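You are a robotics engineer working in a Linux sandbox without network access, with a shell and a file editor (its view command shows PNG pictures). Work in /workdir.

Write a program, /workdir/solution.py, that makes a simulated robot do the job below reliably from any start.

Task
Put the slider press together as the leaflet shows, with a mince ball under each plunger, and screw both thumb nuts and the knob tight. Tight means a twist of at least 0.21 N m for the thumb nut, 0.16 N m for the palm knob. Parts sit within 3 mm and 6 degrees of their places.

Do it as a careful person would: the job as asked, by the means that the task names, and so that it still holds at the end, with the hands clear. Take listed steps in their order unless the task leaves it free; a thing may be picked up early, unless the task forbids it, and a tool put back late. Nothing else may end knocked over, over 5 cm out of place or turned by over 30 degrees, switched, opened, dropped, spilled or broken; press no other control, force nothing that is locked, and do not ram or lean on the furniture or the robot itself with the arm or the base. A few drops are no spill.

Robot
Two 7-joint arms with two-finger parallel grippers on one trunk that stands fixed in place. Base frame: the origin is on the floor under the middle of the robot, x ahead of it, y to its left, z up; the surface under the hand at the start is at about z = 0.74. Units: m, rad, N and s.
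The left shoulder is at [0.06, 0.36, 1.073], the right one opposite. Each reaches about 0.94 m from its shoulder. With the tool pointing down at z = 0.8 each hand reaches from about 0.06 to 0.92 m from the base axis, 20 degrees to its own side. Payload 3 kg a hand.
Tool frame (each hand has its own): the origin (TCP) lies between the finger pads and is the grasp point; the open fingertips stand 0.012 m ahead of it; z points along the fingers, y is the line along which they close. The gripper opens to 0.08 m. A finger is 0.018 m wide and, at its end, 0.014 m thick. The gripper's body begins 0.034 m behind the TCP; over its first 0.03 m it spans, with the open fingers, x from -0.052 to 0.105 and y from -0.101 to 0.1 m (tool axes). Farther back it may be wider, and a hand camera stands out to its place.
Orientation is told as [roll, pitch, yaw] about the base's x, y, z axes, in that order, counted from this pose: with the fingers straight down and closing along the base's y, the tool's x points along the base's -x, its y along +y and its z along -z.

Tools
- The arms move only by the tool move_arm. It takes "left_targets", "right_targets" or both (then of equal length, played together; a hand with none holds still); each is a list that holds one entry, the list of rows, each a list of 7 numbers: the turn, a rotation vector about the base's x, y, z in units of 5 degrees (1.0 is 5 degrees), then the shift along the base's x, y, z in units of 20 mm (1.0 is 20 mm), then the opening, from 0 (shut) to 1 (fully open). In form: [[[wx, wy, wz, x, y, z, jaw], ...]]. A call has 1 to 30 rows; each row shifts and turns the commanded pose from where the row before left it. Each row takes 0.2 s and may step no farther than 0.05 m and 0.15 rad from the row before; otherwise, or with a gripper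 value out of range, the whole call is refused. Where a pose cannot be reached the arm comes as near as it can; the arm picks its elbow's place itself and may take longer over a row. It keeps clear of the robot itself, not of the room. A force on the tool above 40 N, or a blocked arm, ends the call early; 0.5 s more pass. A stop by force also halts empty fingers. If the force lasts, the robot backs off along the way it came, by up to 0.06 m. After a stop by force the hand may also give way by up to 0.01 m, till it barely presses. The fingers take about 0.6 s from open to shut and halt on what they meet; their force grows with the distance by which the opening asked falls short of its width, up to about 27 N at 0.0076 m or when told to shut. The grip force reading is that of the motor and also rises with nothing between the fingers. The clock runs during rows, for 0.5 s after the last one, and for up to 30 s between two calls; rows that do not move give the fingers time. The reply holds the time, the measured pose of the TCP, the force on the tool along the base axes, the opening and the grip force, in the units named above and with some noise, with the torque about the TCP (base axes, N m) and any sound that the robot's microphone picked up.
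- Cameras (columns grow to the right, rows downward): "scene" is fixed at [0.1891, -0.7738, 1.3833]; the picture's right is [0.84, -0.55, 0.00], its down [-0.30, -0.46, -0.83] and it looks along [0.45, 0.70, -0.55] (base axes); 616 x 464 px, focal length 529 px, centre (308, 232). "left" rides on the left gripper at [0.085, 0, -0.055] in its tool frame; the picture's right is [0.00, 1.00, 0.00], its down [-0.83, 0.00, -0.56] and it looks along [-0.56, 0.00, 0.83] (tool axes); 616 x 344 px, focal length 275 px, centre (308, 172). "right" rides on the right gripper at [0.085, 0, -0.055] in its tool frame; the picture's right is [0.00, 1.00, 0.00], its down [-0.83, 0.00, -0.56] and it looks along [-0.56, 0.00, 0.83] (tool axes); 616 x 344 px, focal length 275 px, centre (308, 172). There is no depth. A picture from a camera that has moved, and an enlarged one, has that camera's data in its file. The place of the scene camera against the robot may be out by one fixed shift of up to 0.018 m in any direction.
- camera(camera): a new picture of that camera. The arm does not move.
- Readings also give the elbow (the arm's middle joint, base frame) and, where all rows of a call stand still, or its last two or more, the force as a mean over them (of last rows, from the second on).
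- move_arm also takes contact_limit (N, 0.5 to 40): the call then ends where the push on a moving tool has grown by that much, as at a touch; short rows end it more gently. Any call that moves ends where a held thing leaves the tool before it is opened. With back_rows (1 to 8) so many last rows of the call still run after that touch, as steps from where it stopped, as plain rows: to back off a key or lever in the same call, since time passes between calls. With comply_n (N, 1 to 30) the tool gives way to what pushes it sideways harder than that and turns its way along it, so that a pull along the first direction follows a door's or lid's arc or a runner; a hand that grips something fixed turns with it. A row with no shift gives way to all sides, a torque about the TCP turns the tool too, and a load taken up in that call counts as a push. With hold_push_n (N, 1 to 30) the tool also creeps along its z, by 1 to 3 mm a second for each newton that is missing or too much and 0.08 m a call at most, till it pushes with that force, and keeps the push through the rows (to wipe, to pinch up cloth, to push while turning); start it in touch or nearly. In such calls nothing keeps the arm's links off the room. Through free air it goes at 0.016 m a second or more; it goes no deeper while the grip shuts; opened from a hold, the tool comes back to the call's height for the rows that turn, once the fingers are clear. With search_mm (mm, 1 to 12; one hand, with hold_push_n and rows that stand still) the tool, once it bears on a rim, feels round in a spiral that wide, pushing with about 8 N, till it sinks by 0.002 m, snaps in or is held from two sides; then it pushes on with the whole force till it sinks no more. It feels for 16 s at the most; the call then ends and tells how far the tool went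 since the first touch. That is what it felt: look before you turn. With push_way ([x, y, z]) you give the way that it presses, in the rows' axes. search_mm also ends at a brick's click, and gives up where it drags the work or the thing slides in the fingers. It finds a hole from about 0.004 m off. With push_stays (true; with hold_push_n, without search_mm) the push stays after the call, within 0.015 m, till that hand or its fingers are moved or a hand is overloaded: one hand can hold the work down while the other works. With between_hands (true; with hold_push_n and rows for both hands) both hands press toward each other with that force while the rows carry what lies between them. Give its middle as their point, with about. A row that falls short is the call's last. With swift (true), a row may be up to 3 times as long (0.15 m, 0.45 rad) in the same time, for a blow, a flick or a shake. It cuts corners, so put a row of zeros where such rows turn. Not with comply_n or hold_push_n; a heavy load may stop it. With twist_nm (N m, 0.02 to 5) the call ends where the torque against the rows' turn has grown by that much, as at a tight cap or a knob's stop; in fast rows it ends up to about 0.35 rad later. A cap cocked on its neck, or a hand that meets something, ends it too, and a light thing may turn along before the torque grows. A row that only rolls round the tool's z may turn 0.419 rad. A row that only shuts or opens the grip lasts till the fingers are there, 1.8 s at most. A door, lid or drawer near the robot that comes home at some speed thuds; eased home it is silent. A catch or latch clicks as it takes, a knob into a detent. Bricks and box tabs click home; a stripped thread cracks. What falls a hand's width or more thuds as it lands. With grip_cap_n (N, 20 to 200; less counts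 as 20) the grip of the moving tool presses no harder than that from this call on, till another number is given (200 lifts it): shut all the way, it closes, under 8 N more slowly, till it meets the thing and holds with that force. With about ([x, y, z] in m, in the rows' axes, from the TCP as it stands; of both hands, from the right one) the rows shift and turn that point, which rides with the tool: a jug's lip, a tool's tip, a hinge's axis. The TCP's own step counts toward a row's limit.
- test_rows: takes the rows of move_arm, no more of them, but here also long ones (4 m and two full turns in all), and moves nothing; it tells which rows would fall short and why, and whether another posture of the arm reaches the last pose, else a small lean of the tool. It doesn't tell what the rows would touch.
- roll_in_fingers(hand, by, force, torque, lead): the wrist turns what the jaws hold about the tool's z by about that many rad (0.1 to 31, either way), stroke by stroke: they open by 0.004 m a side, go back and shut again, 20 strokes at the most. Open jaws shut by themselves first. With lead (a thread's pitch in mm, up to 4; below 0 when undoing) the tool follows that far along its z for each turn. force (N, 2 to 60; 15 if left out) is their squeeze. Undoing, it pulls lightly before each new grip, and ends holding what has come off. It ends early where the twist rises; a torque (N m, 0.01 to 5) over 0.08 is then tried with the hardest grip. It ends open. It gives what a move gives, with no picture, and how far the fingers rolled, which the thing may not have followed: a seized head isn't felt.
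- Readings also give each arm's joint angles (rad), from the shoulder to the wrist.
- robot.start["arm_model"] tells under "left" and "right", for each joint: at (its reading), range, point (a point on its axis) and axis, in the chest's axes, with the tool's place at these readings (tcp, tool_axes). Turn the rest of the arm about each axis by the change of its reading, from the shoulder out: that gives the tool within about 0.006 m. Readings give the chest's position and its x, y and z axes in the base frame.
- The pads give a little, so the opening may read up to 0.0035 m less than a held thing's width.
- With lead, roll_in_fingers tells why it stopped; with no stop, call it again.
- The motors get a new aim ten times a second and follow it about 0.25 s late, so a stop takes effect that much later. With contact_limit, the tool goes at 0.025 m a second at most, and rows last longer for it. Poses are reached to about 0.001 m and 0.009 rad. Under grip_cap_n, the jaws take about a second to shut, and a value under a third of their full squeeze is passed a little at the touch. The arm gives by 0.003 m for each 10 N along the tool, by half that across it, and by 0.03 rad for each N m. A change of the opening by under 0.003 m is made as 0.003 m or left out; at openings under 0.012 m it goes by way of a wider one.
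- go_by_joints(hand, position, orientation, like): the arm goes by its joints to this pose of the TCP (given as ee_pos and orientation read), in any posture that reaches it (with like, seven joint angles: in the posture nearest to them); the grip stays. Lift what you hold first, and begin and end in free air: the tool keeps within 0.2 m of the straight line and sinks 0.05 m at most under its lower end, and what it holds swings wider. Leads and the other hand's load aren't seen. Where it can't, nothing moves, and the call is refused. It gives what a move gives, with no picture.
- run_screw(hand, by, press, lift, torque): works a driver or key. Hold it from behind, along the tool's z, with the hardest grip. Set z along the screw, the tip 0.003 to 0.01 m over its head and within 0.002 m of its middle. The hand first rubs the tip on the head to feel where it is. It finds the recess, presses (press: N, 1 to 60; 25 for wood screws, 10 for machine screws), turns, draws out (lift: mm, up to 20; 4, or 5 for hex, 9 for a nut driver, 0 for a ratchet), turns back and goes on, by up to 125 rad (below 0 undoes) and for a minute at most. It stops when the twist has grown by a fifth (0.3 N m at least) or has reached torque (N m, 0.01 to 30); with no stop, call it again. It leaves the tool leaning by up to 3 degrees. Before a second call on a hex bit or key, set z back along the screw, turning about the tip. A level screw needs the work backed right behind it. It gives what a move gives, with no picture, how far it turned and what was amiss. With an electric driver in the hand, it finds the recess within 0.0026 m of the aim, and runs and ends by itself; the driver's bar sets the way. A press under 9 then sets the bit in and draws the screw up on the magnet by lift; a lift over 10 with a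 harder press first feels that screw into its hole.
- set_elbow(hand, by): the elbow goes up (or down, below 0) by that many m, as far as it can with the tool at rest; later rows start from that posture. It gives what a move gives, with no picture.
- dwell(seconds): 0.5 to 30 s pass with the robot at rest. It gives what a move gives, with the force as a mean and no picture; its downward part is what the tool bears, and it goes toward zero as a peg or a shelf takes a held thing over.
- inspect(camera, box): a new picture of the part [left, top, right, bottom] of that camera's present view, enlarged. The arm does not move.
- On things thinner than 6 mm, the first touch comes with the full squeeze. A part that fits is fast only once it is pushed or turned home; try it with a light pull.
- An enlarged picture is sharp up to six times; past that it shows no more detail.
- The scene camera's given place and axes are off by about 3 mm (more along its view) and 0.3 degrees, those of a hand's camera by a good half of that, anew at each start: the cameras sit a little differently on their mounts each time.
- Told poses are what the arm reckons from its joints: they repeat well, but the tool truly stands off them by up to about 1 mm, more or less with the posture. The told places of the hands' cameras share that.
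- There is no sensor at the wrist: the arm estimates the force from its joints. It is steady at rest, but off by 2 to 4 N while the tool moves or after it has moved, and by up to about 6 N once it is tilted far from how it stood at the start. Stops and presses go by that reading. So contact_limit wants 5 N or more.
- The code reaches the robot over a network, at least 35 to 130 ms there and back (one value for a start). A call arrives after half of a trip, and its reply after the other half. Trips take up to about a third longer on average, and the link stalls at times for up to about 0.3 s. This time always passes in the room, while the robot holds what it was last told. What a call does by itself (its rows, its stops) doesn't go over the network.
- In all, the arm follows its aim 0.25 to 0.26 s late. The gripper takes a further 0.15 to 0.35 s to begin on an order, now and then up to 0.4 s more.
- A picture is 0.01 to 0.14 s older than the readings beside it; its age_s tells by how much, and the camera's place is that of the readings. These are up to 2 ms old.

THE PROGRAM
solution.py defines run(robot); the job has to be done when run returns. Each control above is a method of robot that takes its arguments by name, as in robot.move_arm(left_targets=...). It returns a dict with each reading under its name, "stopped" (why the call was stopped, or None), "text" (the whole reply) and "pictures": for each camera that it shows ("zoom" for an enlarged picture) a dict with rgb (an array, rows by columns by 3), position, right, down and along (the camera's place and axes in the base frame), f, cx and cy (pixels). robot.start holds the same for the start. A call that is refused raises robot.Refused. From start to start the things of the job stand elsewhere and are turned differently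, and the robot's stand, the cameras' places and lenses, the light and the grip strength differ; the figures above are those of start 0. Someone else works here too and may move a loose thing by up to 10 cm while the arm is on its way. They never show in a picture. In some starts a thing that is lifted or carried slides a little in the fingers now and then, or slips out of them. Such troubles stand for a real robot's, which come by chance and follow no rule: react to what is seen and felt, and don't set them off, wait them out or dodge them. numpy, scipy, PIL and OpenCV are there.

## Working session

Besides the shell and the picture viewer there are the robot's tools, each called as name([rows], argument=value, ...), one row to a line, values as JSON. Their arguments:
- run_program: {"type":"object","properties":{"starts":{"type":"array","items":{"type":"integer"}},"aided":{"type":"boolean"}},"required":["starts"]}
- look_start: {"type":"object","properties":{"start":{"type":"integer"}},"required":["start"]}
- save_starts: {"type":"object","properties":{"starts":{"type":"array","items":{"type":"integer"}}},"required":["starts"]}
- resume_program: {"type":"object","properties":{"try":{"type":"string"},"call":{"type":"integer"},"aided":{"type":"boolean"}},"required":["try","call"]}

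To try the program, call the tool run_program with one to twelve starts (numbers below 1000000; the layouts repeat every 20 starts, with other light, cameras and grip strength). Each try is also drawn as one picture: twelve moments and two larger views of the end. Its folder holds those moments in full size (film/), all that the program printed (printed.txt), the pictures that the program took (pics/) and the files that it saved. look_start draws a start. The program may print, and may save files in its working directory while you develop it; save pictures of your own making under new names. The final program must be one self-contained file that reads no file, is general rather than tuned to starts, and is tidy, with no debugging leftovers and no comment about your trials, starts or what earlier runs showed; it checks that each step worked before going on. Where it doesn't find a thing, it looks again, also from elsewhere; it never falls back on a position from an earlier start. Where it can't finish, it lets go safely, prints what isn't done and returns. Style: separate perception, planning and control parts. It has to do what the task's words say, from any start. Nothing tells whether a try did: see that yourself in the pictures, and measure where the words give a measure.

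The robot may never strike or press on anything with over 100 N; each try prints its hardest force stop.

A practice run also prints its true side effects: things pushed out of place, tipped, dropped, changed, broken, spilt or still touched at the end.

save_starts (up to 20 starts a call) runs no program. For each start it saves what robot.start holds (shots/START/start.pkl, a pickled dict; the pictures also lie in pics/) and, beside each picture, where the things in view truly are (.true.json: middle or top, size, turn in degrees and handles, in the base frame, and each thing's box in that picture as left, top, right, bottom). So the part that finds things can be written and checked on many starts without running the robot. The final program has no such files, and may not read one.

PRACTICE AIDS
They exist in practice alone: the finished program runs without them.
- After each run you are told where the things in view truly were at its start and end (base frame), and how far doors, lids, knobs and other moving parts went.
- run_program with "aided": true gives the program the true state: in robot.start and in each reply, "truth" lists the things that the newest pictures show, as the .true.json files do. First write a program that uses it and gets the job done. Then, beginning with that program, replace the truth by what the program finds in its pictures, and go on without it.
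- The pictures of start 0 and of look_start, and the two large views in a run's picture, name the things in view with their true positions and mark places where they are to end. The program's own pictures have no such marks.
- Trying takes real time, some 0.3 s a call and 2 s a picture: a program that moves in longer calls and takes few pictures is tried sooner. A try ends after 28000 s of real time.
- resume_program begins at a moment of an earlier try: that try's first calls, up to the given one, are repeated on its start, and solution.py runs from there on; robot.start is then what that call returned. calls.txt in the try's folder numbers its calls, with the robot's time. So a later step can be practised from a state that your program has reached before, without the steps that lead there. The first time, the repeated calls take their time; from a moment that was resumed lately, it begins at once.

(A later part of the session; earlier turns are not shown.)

View /workdir/v/sc0.png

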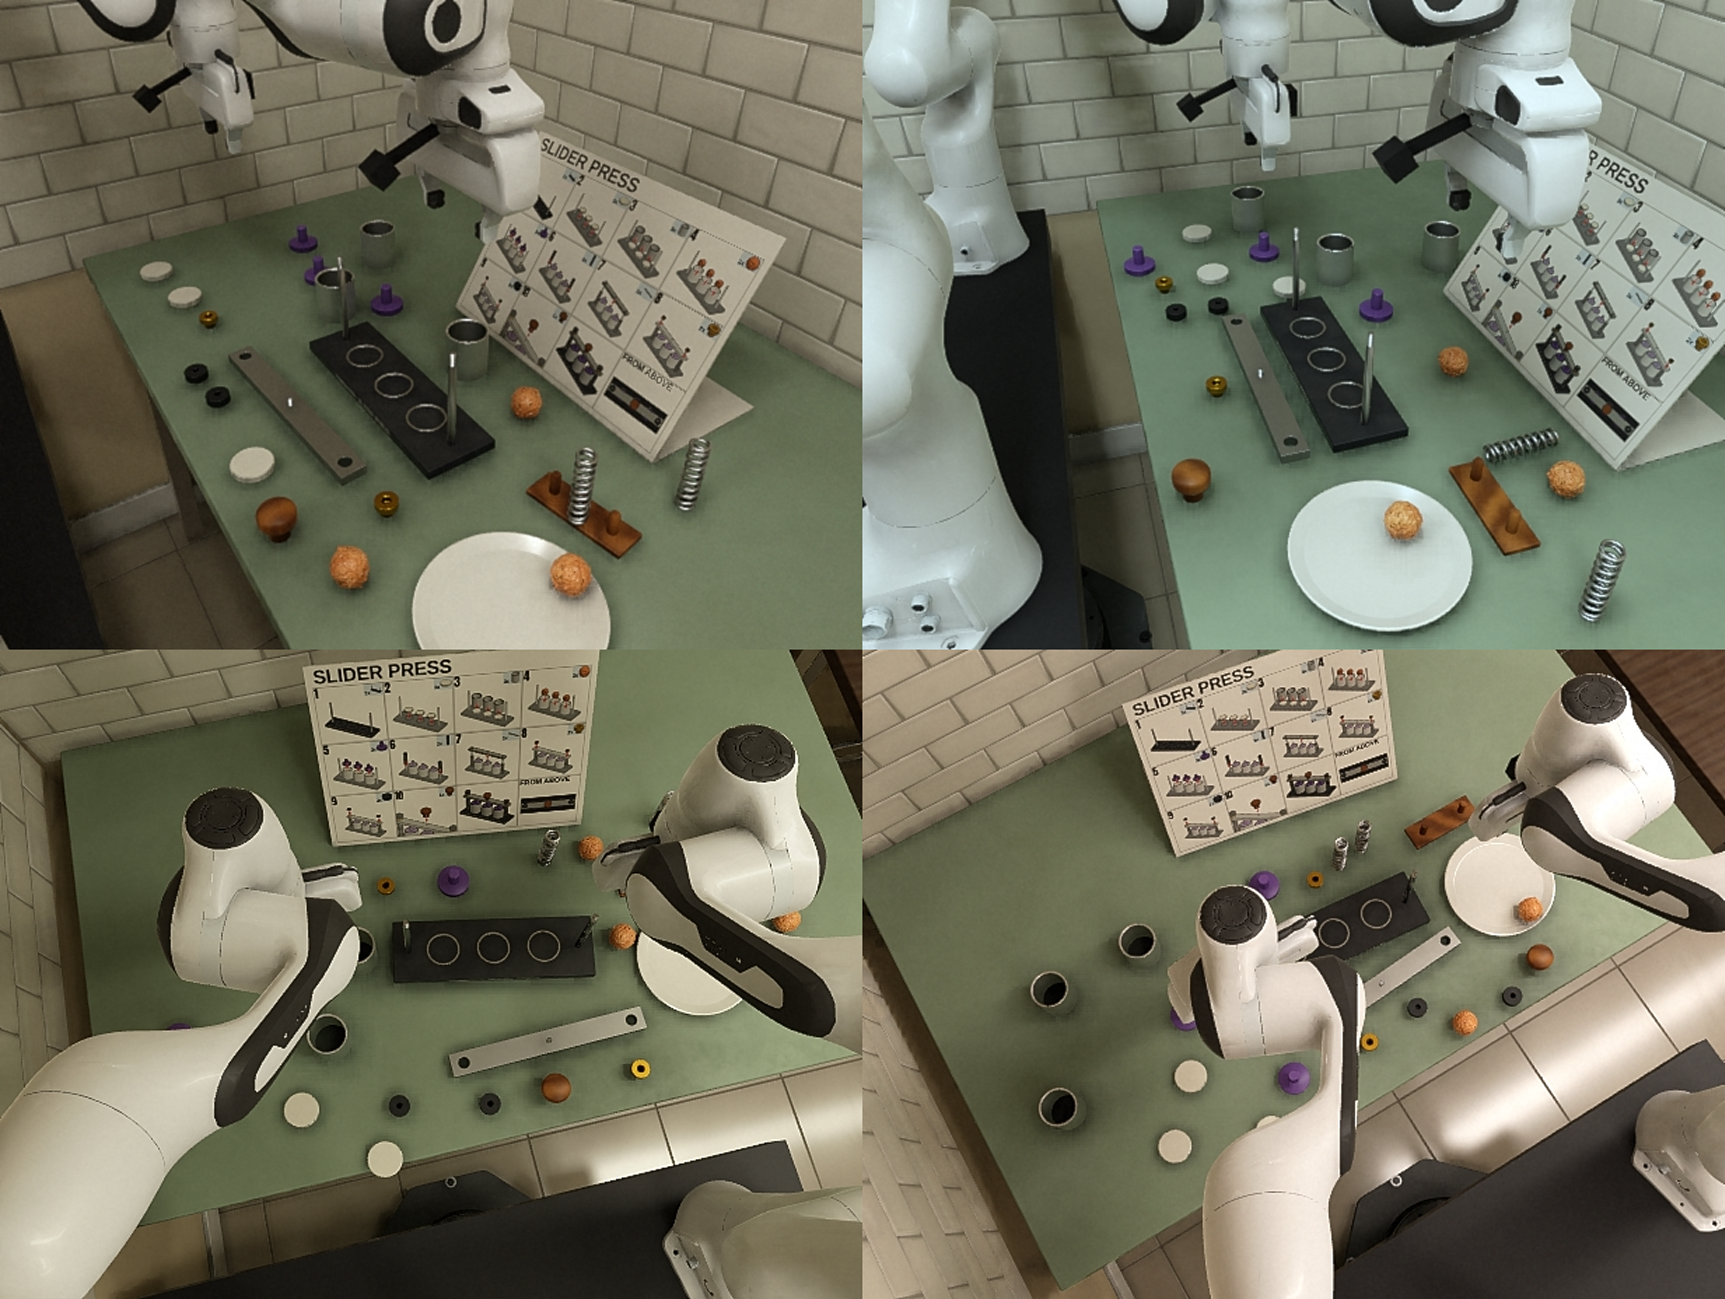

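View /workdir/v/sc1.png

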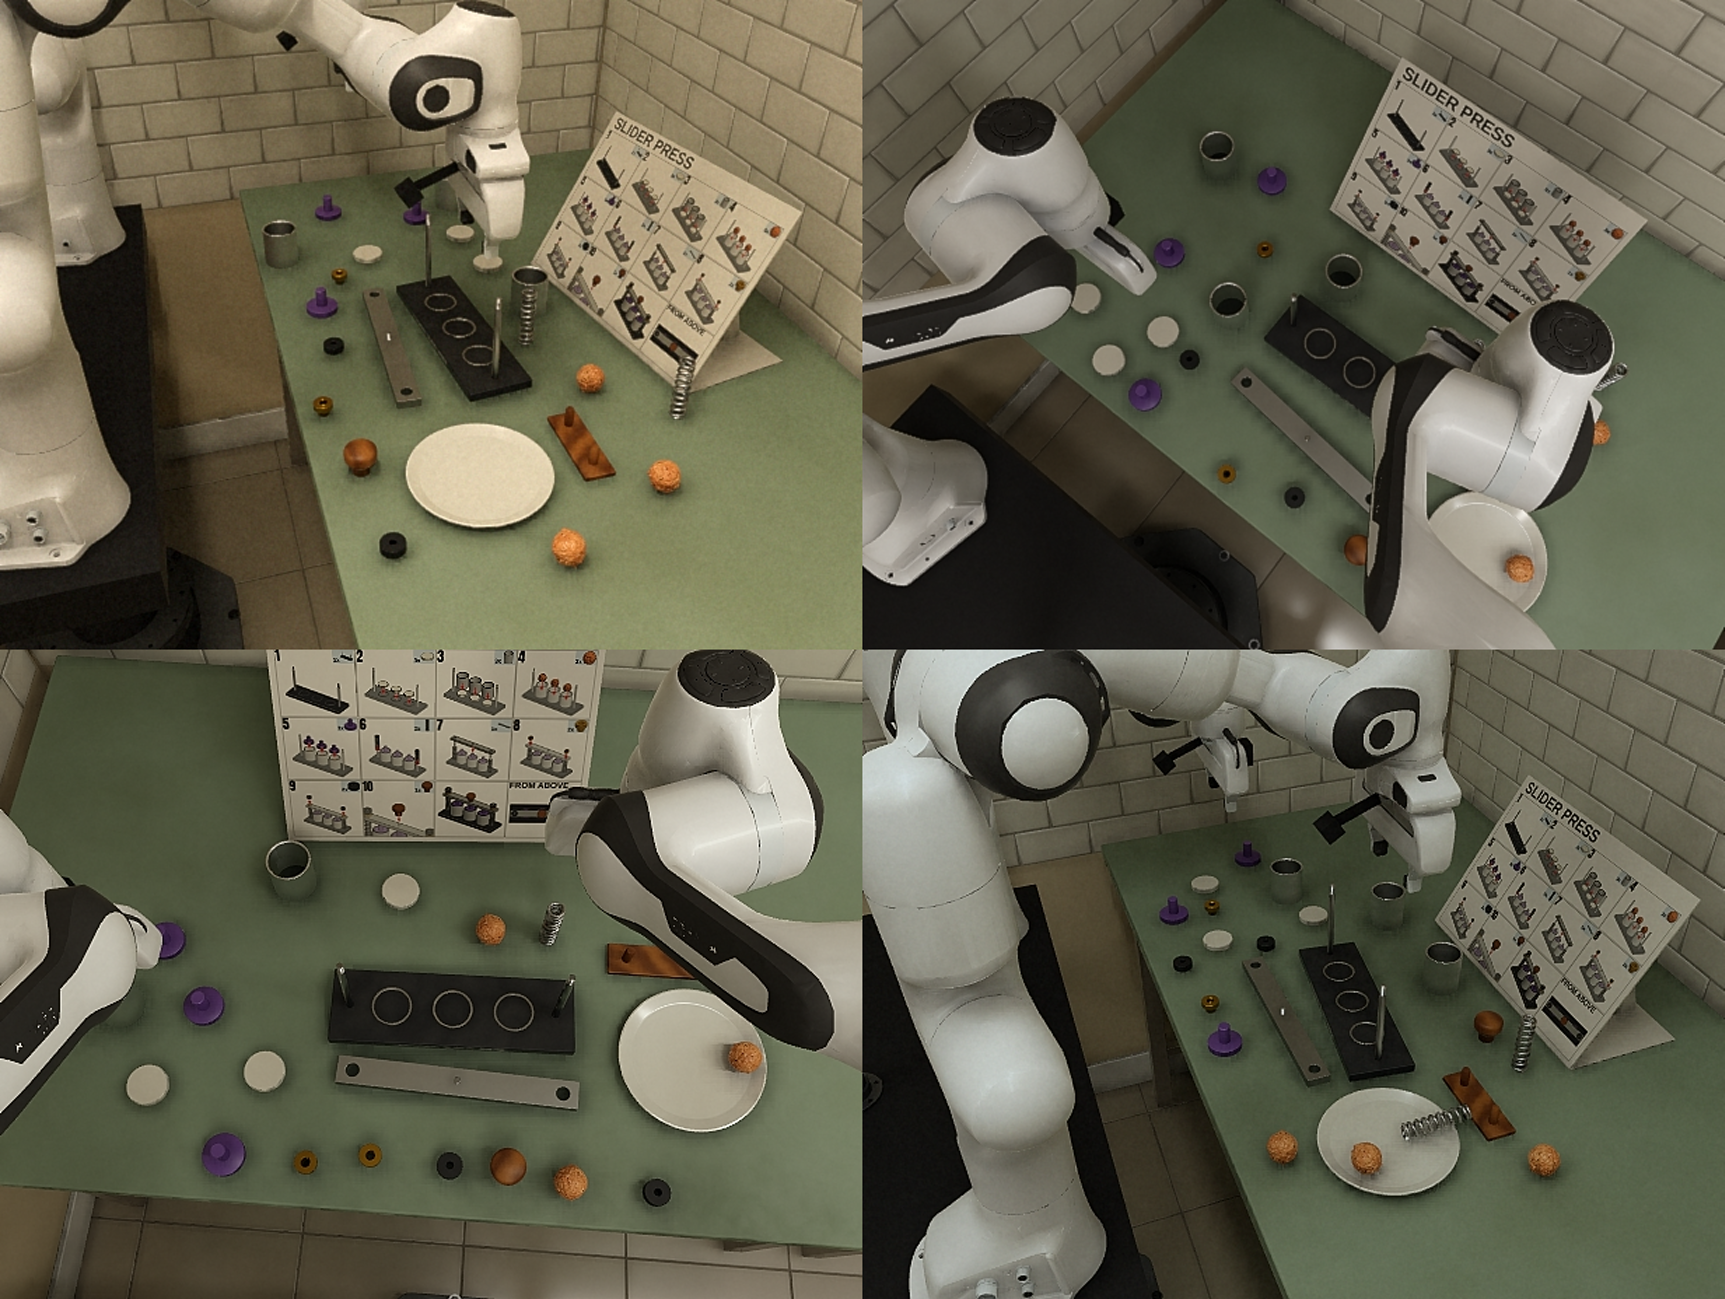

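View /workdir/v/sc2.png

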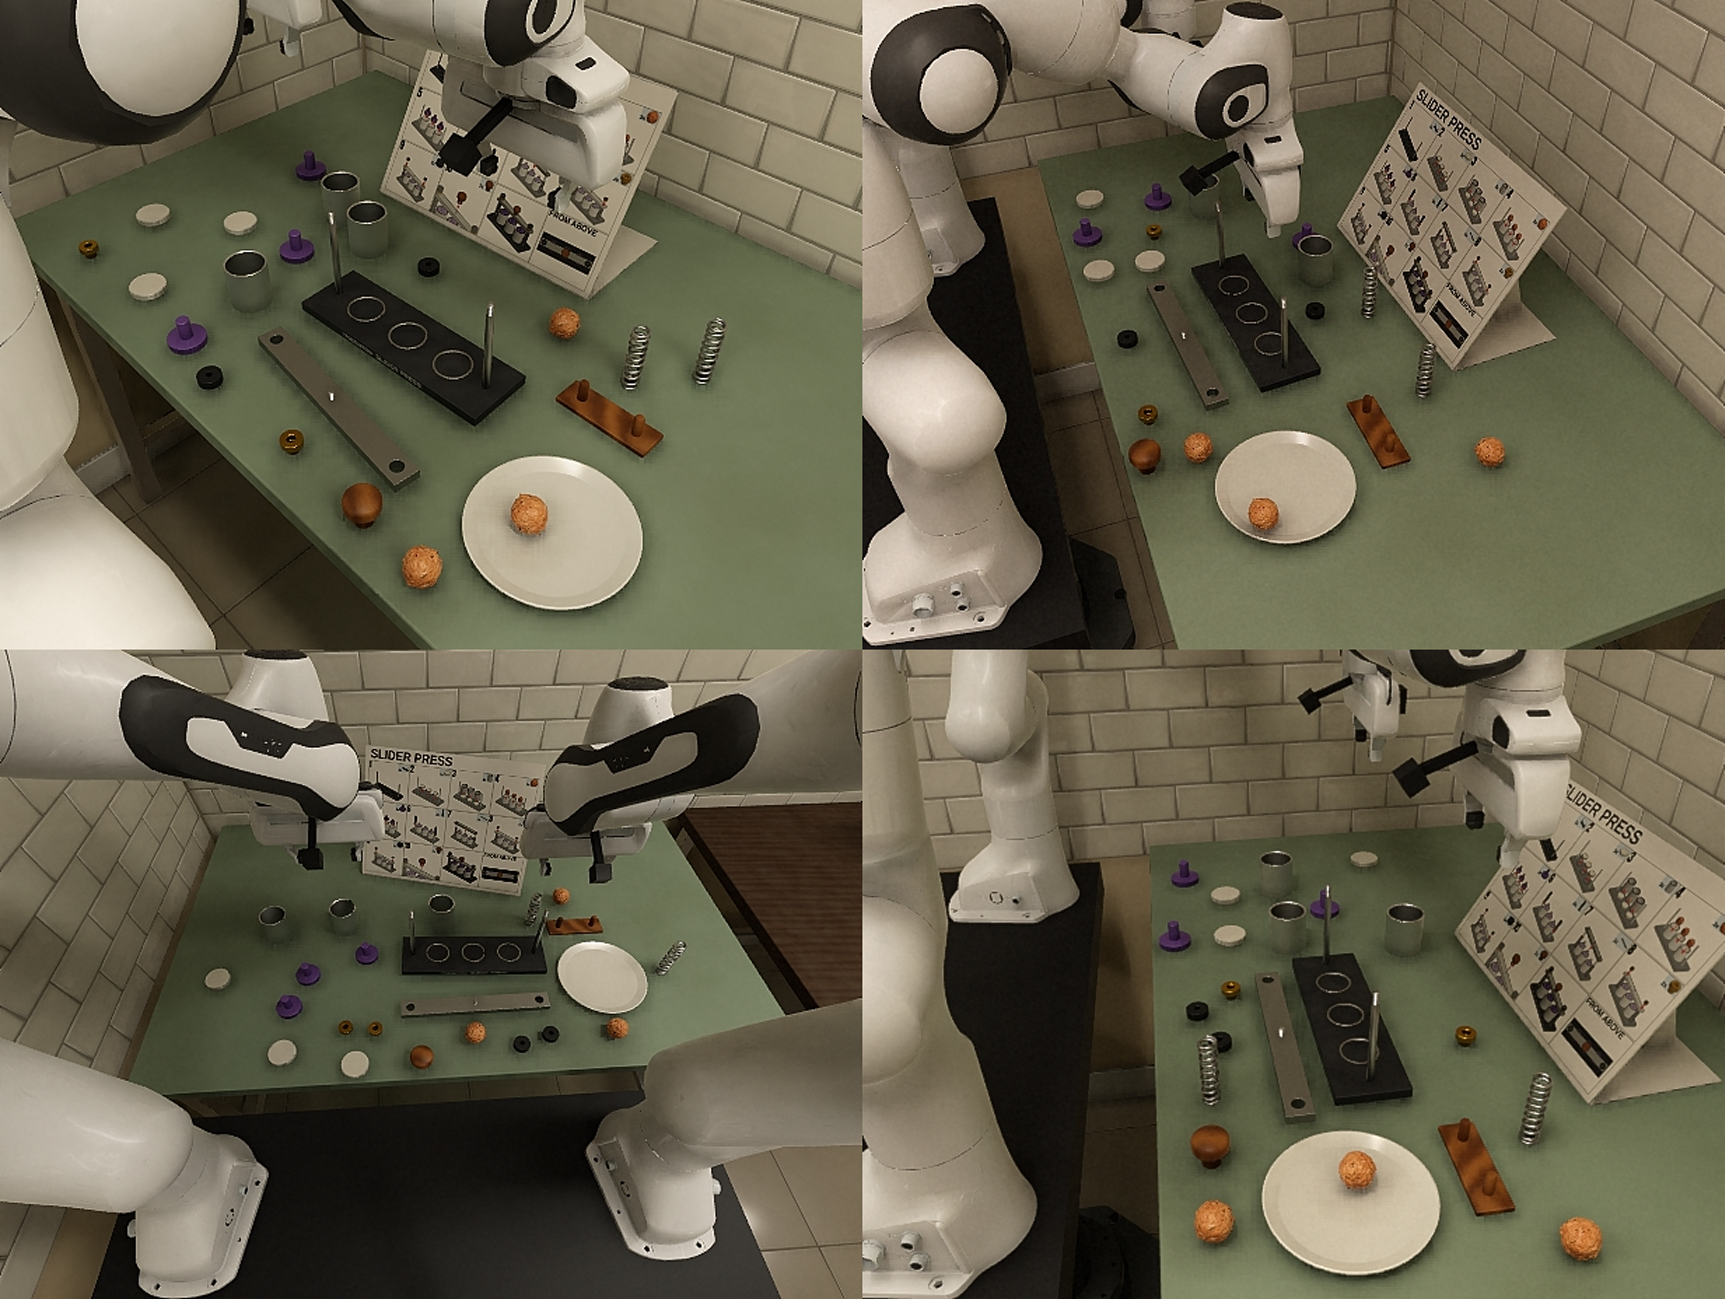

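View /workdir/v/sc3.png

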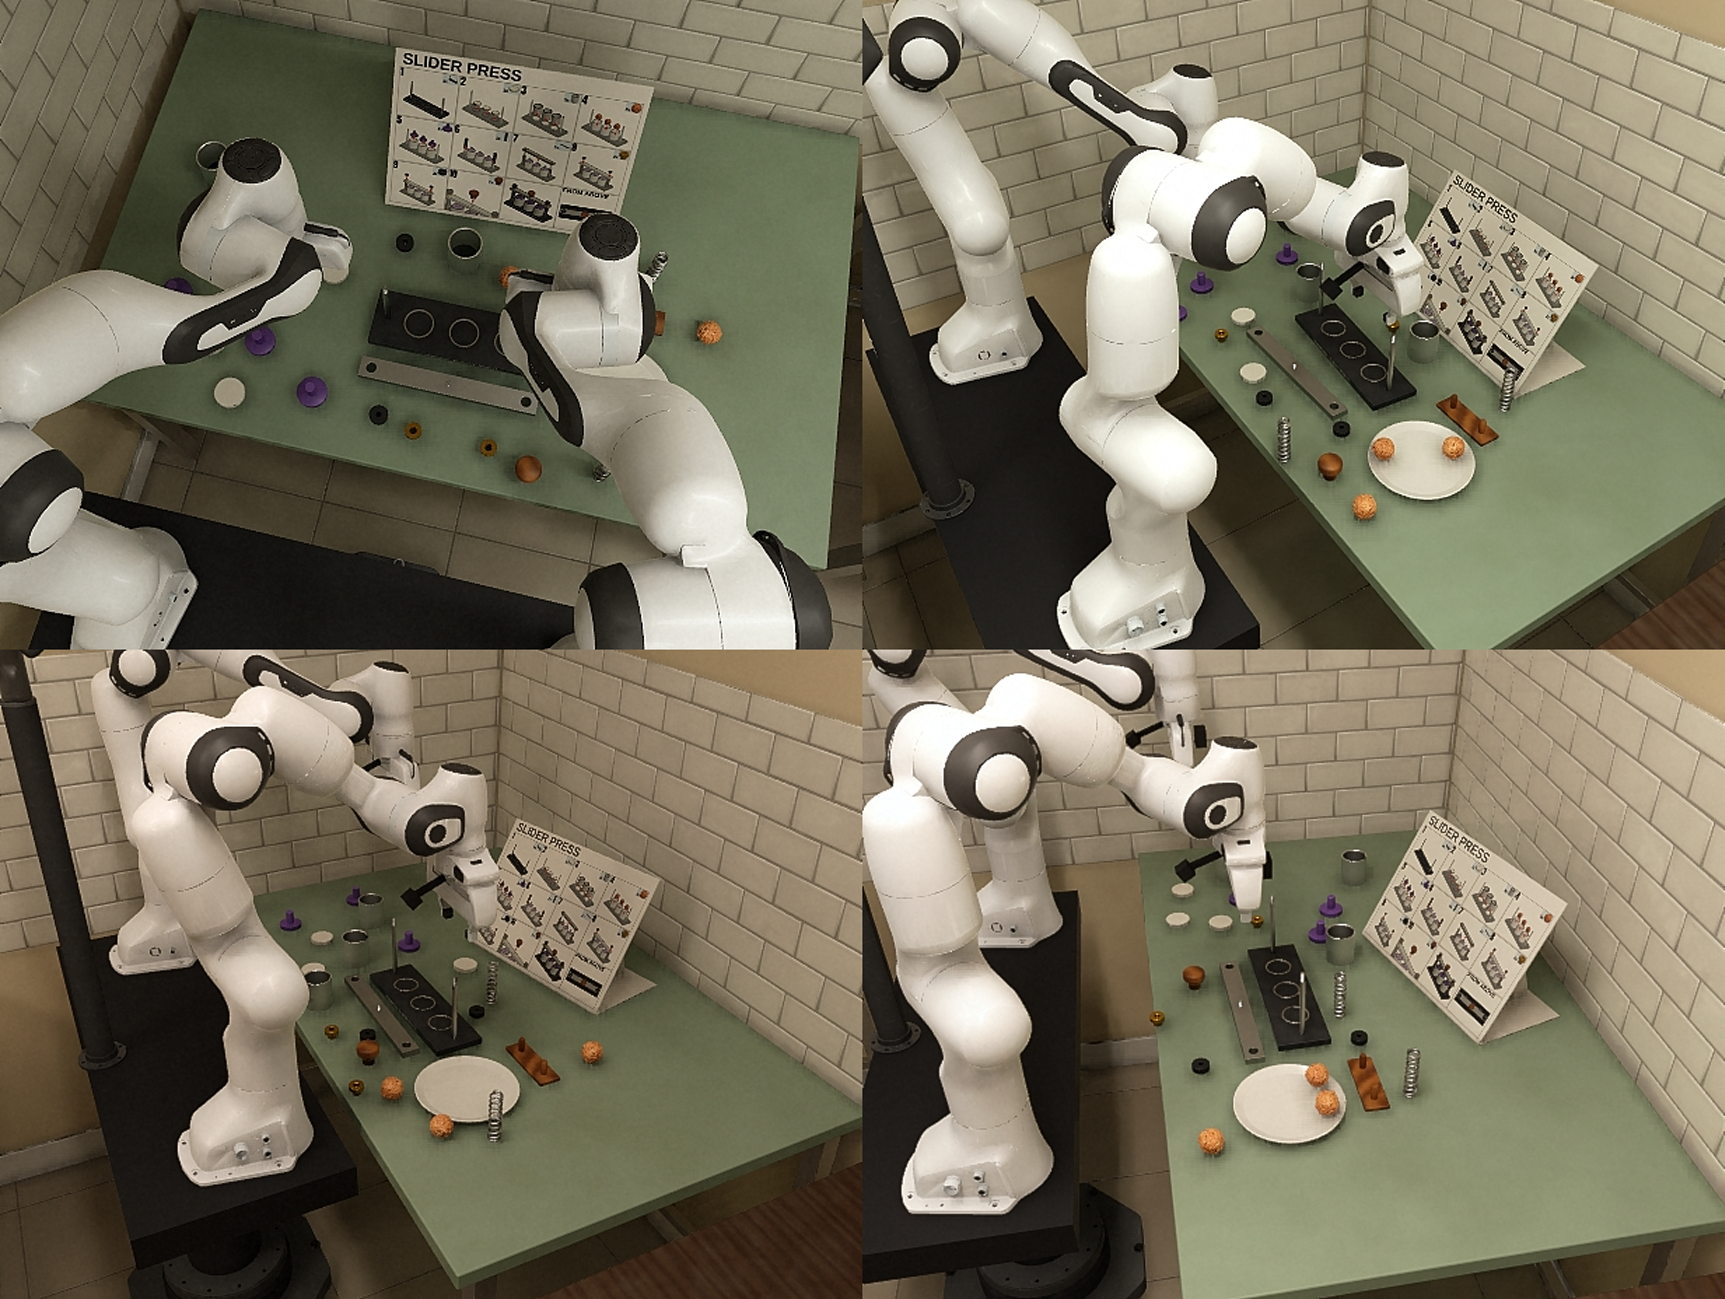

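View /workdir/v/sc4.png

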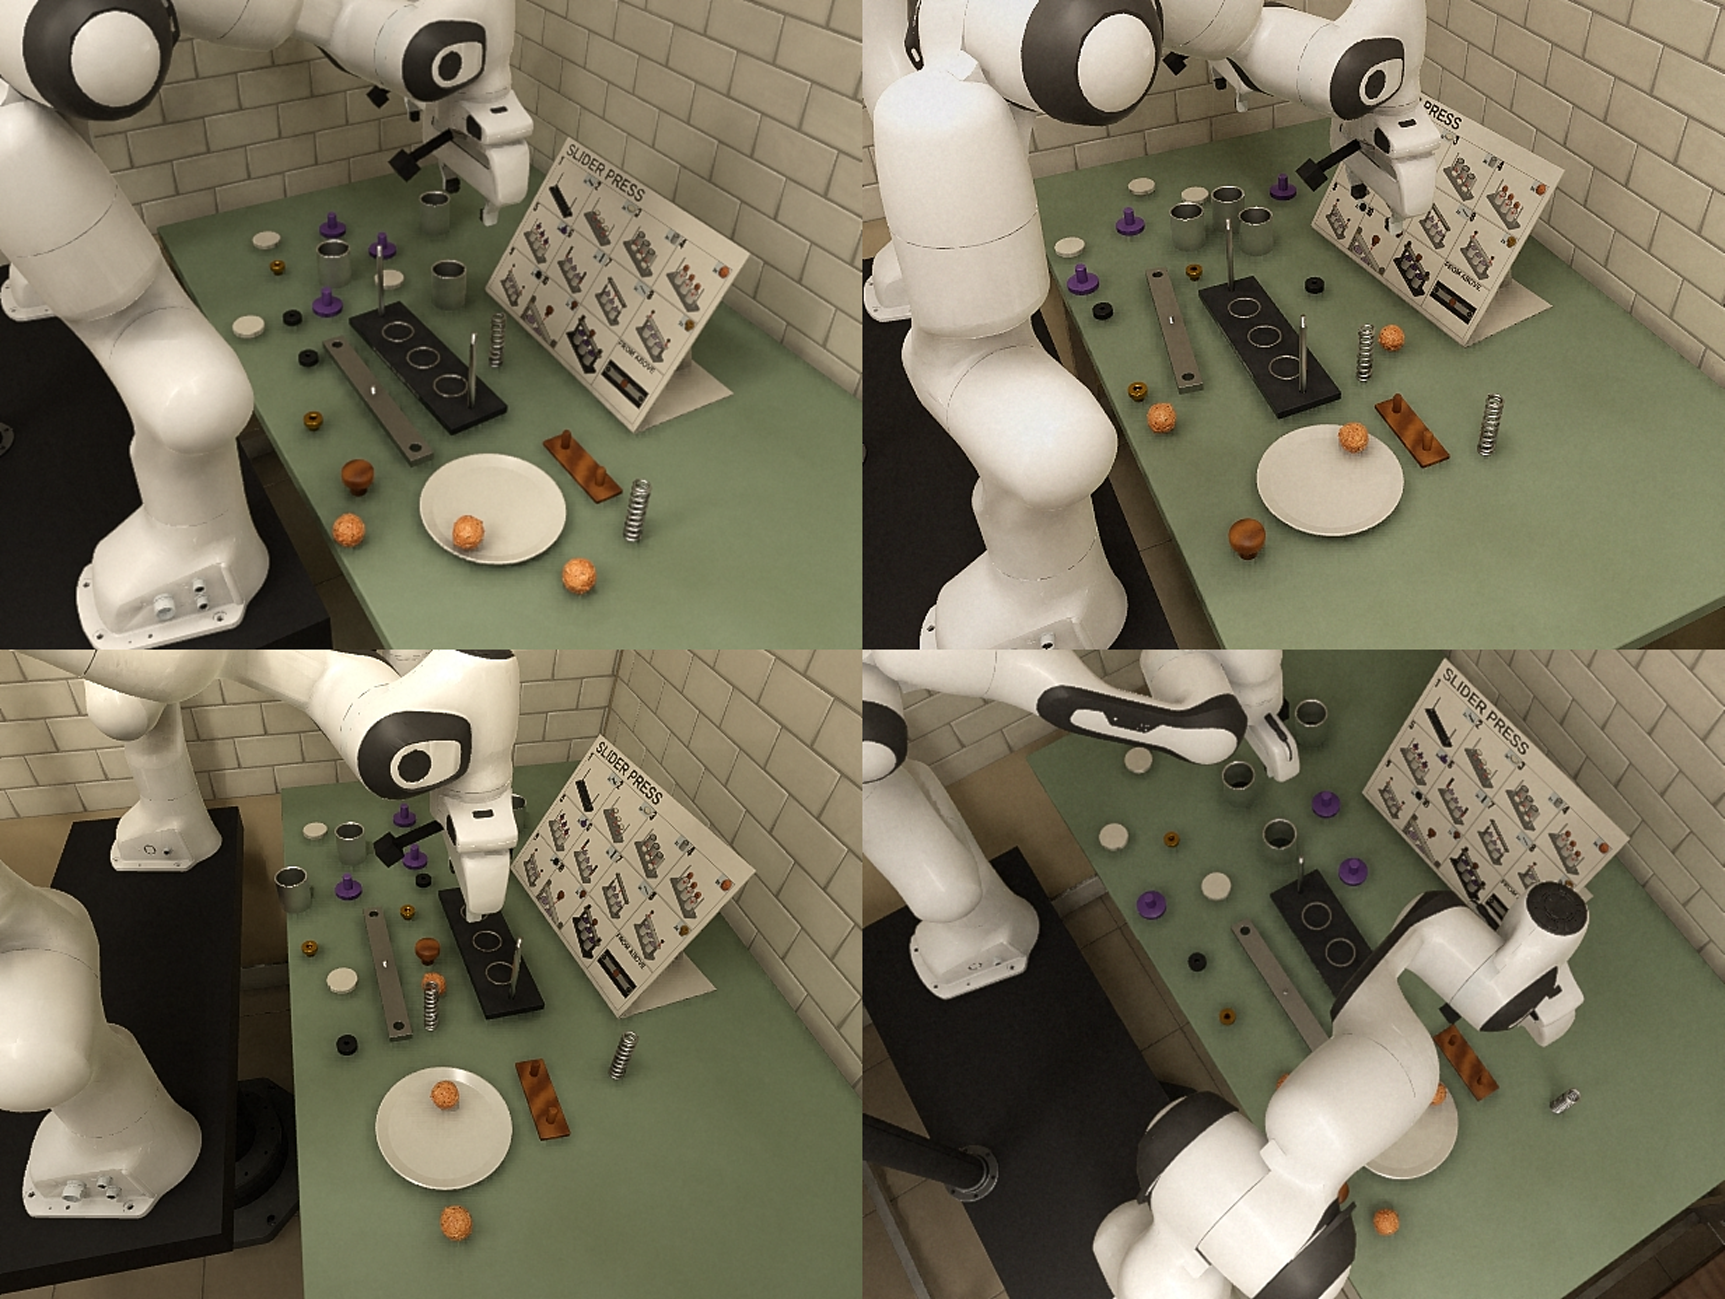

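```bash
cd /workdir; cat > solution.py <<'E'
import numpy as np, pickle
def run(robot):
    print(robot.start.get('truth'))
    print([m for m in dir(robot) if not m.startswith('_')])
    r=robot.inspect(camera='scene',box=[212,0,432,145])
    print(r['text']); print({k:(v if k!='rgb' else v.shape) for k,v in r['pictures']['zoom'].items()}); print(r.get('truth'))
    for b in ([215,20,325,103],[320,10,430,93],[220,65,330,148],[320,55,430,138]):
        r=robot.inspect(camera='scene',box=b)
        print(r['clock'] if 'clock' in r else r.keys())
    r=robot.camera(camera='left'); print(r['text'], r.keys(), r['pictures'].keys())
    r=robot.move_arm(left_targets=[[[0,0,0,0,0,1,1]]]); print(r['text'], r.keys(), r['pictures'].keys())
    r=robot.dwell(seconds=1); print(r['text'], r.keys())
    r=robot.test_rows(left_targets=[[[0,0,0,0,0,1,1]]]); print(r)
E
```

```text
(no output)
```

run_program(starts=[2], aided=true)

```text
start 2: the program ran to its end; ended at 3 s after 9 calls; force stops 0; side effects: none; picture: runs/002_start2/film.png
truly, at the start (base frame, m): press base middle [0.552, -0.137, 0.817], turned -101.0 degrees; lifter disc middle [0.272, 0.101, 0.746], turned 102.0 degrees; mould ring middle [0.59, 0.075, 0.773], turned 90.0 degrees; mince ball middle [0.523, -0.342, 0.76], turned 3.0 degrees; plunger middle [0.682, -0.103, 0.761], turned 103.0 degrees; mould ring middle [0.754, 0.186, 0.773], turned 89.0 degrees; mince ball middle [0.683, -0.336, 0.76], turned 160.0 degrees; plunger middle [0.636, 0.152, 0.761], turned -90.0 degrees; lifter disc middle [0.371, 0.209, 0.746], turned 178.0 degrees; mould ring middle [0.465, 0.143, 0.773], turned -37.0 degrees; mince ball middle [0.491, -0.607, 0.76], turned 122.0 degrees; plunger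 middle [0.52, 0.375, 0.761], turned 52.0 degrees; press bar middle [0.388, -0.183, 0.753], turned -89.0 degrees; press spring middle [0.708, -0.462, 0.789], turned -41.0 degrees; guide bush middle [0.314, -0.307, 0.75], turned 42.0 degrees; press spring middle [0.686, -0.26, 0.789], turned -49.0 degrees
truly, at the end (base frame, m): press base middle [0.552, -0.137, 0.817], turned -101.0 degrees; lifter disc middle [0.272, 0.101, 0.746], turned 102.0 degrees; mould ring middle [0.59, 0.075, 0.773], turned 90.0 degrees; mince ball middle [0.523, -0.342, 0.76], turned 3.0 degrees; plunger middle [0.682, -0.103, 0.761], turned 103.0 degrees; mould ring middle [0.754, 0.186, 0.773], turned 89.0 degrees; mince ball middle [0.683, -0.336, 0.76], turned 160.0 degrees; plunger middle [0.636, 0.152, 0.761], turned -90.0 degrees; lifter disc middle [0.371, 0.209, 0.746], turned 178.0 degrees; mould ring middle [0.465, 0.143, 0.773], turned -37.0 degrees; mince ball middle [0.491, -0.607, 0.76], turned 122.0 degrees; plunger middle [0.52, 0.375, 0.761], turned 52.0 degrees; press bar middle [0.388, -0.183, 0.753], turned -89.0 degrees; press spring middle [0.708, -0.462, 0.789], turned -41.0 degrees; guide bush middle [0.314, -0.307, 0.75], turned 42.0 degrees; press spring middle [0.686, -0.26, 0.789], turned -49.0 degrees
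que', 'right_finger_gap', 'right_grasp_force', 'right_joint angles', 'right_elbow', 'chest position', 'chest axes', 'truth', 'pictures'])
{'stopped': None, 'text': 'every row is in reach', 'every row is in reach': '', 'truth': [{'name': 'press base', 'centre': [0.552, -0.137, 0.817], 'size': [0.32, 0.1, 0.155], 'yaw': -101.0, 'tilt': 0, 'foot_top_z': [0.74, 0.895]}, {'name': 'lifter disc', 'centre': [0.272, 0.101, 0.746], 'size': [0.053, 0.053, 0.012], 'yaw': 102.0, 'tilt': 0, 'foot_top_z': [0.74, 0.752]}, {'name': 'mould ring', 'centre': [0.59, 0.075, 0.773], 'size': [0.06, 0.06, 0.066], 'yaw': 90.0, 'tilt': 0, 'foot_top_z': [0.74, 0.806]}, {'name': 'mince ball', 'centre': [0.523, -0.342, 0.76], 'size': [0.041, 0.041, 0.041], 'yaw': 3.0, 'tilt': 0, 'foot_top_z': [0.74, 0.781]}, {'name': 'plunger', 'centre': [0.682, -0.103, 0.761], 'size': [0.052, 0.052, 0.041], 'yaw': 103.0, 'tilt': 0, 'foot_top_z': [0.74, 0.781]}, {'name': 'mould ring', 'centre': [0.754, 0.186, 0.773], 'size': [0.06, 0.06, 0.066], 'yaw': 89.0, 'tilt': 0, 'foot_top_z': [0.74, 0.806]}, {'name': 'mince ball', 'centre': [0.683, -0.336, 0.76], 'size': [0.041, 0.041, 0.041], 'yaw': 160.0, 'tilt': 0, 'foot_top_z': [0.74, 0.781]}, {'name': 'plunger', 'centre': [0.636, 0.152, 0.761], 'size': [0.052, 0.052, 0.041], 'yaw': -90.0, 'tilt': 0, 'foot_top_z': [0.74, 0.781]}, {'name': 'lifter disc', 'centre': [0.371, 0.209, 0.746], 'size': [0.053, 0.053, 0.012], 'yaw': 178.0, 'tilt': 0, 'foot_top_z': [0.74, 0.752]}, {'name': 'mould ring', 'centre': [0.465, 0.143, 0.773], 'size': [0.06, 0.06, 0.066], 'yaw': -37.0, 'tilt': 0, 'foot_top_z': [0.74, 0.806]}, {'name': 'mince ball', 'centre': [0.491, -0.607, 0.76], 'size': [0.041, 0.041, 0.041], 'yaw': 122.0, 'tilt': 0, 'foot_top_z': [0.74, 0.781]}, {'name': 'plunger', 'centre':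 [0.52, 0.375, 0.761], 'size': [0.052, 0.052, 0.041], 'yaw': 52.0, 'tilt': 0, 'foot_top_z': [0.74, 0.781]}, {'name': 'press bar', 'centre': [0.388, -0.183, 0.753], 'size': [0.31, 0.036, 0.026], 'yaw': -89.0, 'tilt': 0, 'foot_top_z': [0.74, 0.766]}, {'name': 'press spring', 'centre': [0.708, -0.462, 0.789], 'size': [0.025, 0.025, 0.098], 'yaw': -41.0, 'tilt': 0, 'foot_top_z': [0.74, 0.838]}, {'name': 'guide bush', 'centre': [0.314, -0.307, 0.75], 'size': [0.028, 0.028, 0.021], 'yaw': 42.0, 'tilt': 0, 'foot_top_z': [0.74, 0.761]}, {'name': 'press spring', 'centre': [0.686, -0.26, 0.789], 'size': [0.025, 0.025, 0.098], 'yaw': -49.0, 'tilt': 0, 'foot_top_z': [0.74, 0.838]}], 'pictures': {}}
```

```bash
cd /workdir; ls -R runs/002_start2; tail -n +2 runs/002_start2/printed.txt | cut -c1-400 | head -120; cat runs/002_start2/calls.txt
```

```text
runs/002_start2:
calls.txt
film
film.png
pics
printed.txt
solution.py

runs/002_start2/film:
00_0s.png
01_0s.png
02_0s.png
03_0s.png
04_0s.png
05_0s.png
06_3s.png
07_3s.png
08_3s.png
09_3s.png
10_3s.png
11_3s.png

runs/002_start2/pics:
000_left.json
000_left.png
000_right.json
000_right.png
000_scene.json
000_scene.png
001_zoom.json
001_zoom.png
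002_zoom.json
002_zoom.png
003_zoom.json
003_zoom.png
004_zoom.json
004_zoom.png
005_zoom.json
005_zoom.png
006_left.json
006_left.png
['Refused', 'start']
2.80 times; it has an f, cx and cy of its own
{'position': array([0.2328, 0.0382, 1.886 ]), 'right': array([-0.2292, -0.9734,  0.    ]), 'down': array([-0.9367,  0.2206, -0.2718]), 'along': array([ 0.2646, -0.0623, -0.9624]), 'f': 1487.4, 'cx': 268.8, 'cy': 649.6, 'age_s': 0.096, 'rgb': (464, 616, 3)}
[{'name': 'press base', 'centre': [0.552, -0.137, 0.817], 'size': [0.32, 0.1, 0.155], 'yaw': -101.0, 'tilt': 0, 'foot_top_z': [0.74, 0.895]}, {'name': 'lifter disc', 'centre': [0.272, 0.101, 0.746], 'size': [0.053, 0.053, 0.012], 'yaw': 102.0, 'tilt': 0, 'foot_top_z': [0.74, 0.752]}, {'name': 'mould ring', 'centre': [0.59, 0.075, 0.773], 'size': [0.06, 0.06, 0.066], 'yaw': 90.0, 'tilt': 0, 'foot_t
dict_keys(['stopped', 'text', '5.59 times; it has an f, cx and cy of its own', 'truth', 'pictures'])
dict_keys(['stopped', 'text', '5.59 times; it has an f, cx and cy of its own', 'truth', 'pictures'])
dict_keys(['stopped', 'text', '5.59 times; it has an f, cx and cy of its own', 'truth', 'pictures'])
dict_keys(['stopped', 'text', '5.59 times; it has an f, cx and cy of its own', 'truth', 'pictures'])
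taken dict_keys(['stopped', 'text', 'taken', 'truth', 'pictures']) dict_keys(['left'])
clock: 1.5
left_ee_pos: [0.5689, 0.15, 1.0296]
left_orientation: [0.0, 0.0, 0.002]
left_ft_force: [0.7, -1.1, -1.1]
left_ft_torque: [0.13, 0.14, 0.1]
left_finger_gap: 0.08
left_grasp_force: 0.0
left_joint angles: [0.314, 0.051, 0.079, 2.117, -0.005, 0.972, 0.396]
left_elbow: [0.152, 0.323, 1.3839]
right_ee_pos: [0.5226, -0.3306, 1.0122]
right_orientation: [0.0, 0.0, 0.0]
right_ft_force: [0.2, -0.2, -0.4]
right_ft_torque: [0.01, 0.04, 0.01]
right_finger_gap: 0.08
right_grasp_force: 0.0
right_joint angles: [-0.003, -0.176, 0.066, 2.433, 0.016, 0.885, 0.051]
right_elbow: [0.086, -0.355, 1.399]
left joints allow a turn about the tool's z of: [4.014, -1.571]
chest position: [0.0001, -0.0001, 1.0731]
chest axes: [[1.0, 0.0, -0.0001], [0.0, 1.0, 0.0], [0.0001, 0.0, 1.0]] dict_keys(['stopped', 'text', 'clock', 'left_ee_pos', 'left_orientation', 'left_ft_force', 'left_ft_torque', 'left_finger_gap', 'left_grasp_force', 'left_joint angles', 'left_elbow', 'right_ee_pos', 'right_orientation', 'right_ft_force', 'right_ft_torque', 'right_finger_gap', 'right_grasp_force', 'right_joint angles', 'right_el
clock: 3.1
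left_ee_pos: [0.5688, 0.15, 1.0294]
left_orientation: [0.0, 0.0, 0.002]
left_ft_force: [0.6, -1.2, -1.0]
left_mean force: [0.6, -1.22, -0.92]
left_ft_torque: [0.11, 0.12, 0.11]
left_finger_gap: 0.08
left_grasp_force: 0.0
left_joint angles: [0.314, 0.052, 0.079, 2.117, -0.005, 0.972, 0.396]
left_elbow: [0.152, 0.323, 1.3839]
right_ee_pos: [0.5224, -0.3306, 1.0123]
right_orientation: [0.0, 0.0, 0.0]
right_ft_force: [0.1, -0.1, -0.2]
right_mean force: [-0.03, -0.17, -0.17]
right_ft_torque: [0.01, 0.01, 0.01]
right_finger_gap: 0.08
right_grasp_force: 0.0
right_joint angles: [-0.003, -0.176, 0.066, 2.433, 0.016, 0.885, 0.051]
right_elbow: [0.086, -0.355, 1.399]
chest position: [-0.0, -0.0001, 1.0731]
chest axes: [[1.0, 0.0, 0.0], [0.0, 1.0, 0.0], [0.0, 0.0, 1.0]] dict_keys(['stopped', 'text', 'clock', 'left_ee_pos', 'left_orientation', 'left_ft_force', 'left_mean force', 'left_ft_torque', 'left_finger_gap', 'left_grasp_force', 'left_joint angles', 'left_elbow', 'right_ee_pos', 'right_orientation', 'right_ft_force', 'right_mean force', 'right_ft_torque', 'right_finger_gap', 'right_grasp_force',
{'stopped': None, 'text': 'every row is in reach', 'every row is in reach': '', 'truth': [{'name': 'press base', 'centre': [0.552, -0.137, 0.817], 'size': [0.32, 0.1, 0.155], 'yaw': -101.0, 'tilt': 0, 'foot_top_z': [0.74, 0.895]}, {'name': 'lifter disc', 'centre': [0.272, 0.101, 0.746], 'size': [0.053, 0.053, 0.012], 'yaw': 102.0, 'tilt': 0, 'foot_top_z': [0.74, 0.752]}, {'name': 'mould ring', 'ce
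1 0.1 s inspect
2 0.2 s inspect
3 0.3 s inspect
4 0.4 s inspect
5 0.6 s inspect
6 0.7 s camera
7 1.5 s move_arm
8 3.1 s dwell
9 3.2 s test_rows
```

```bash
cd /workdir; python3 -c "
import cv2,numpy as np
ims=[cv2.imread(f'runs/002_start2/pics/00{i}_zoom.png') for i in range(2,6)]
m=np.vstack([np.hstack(ims[:2]),np.hstack(ims[2:])])
cv2.imwrite('v/a.png',cv2.resize(m,None,fx=1.5,fy=1.5,interpolation=cv2.INTER_CUBIC))"
```

```text
(no output)
```

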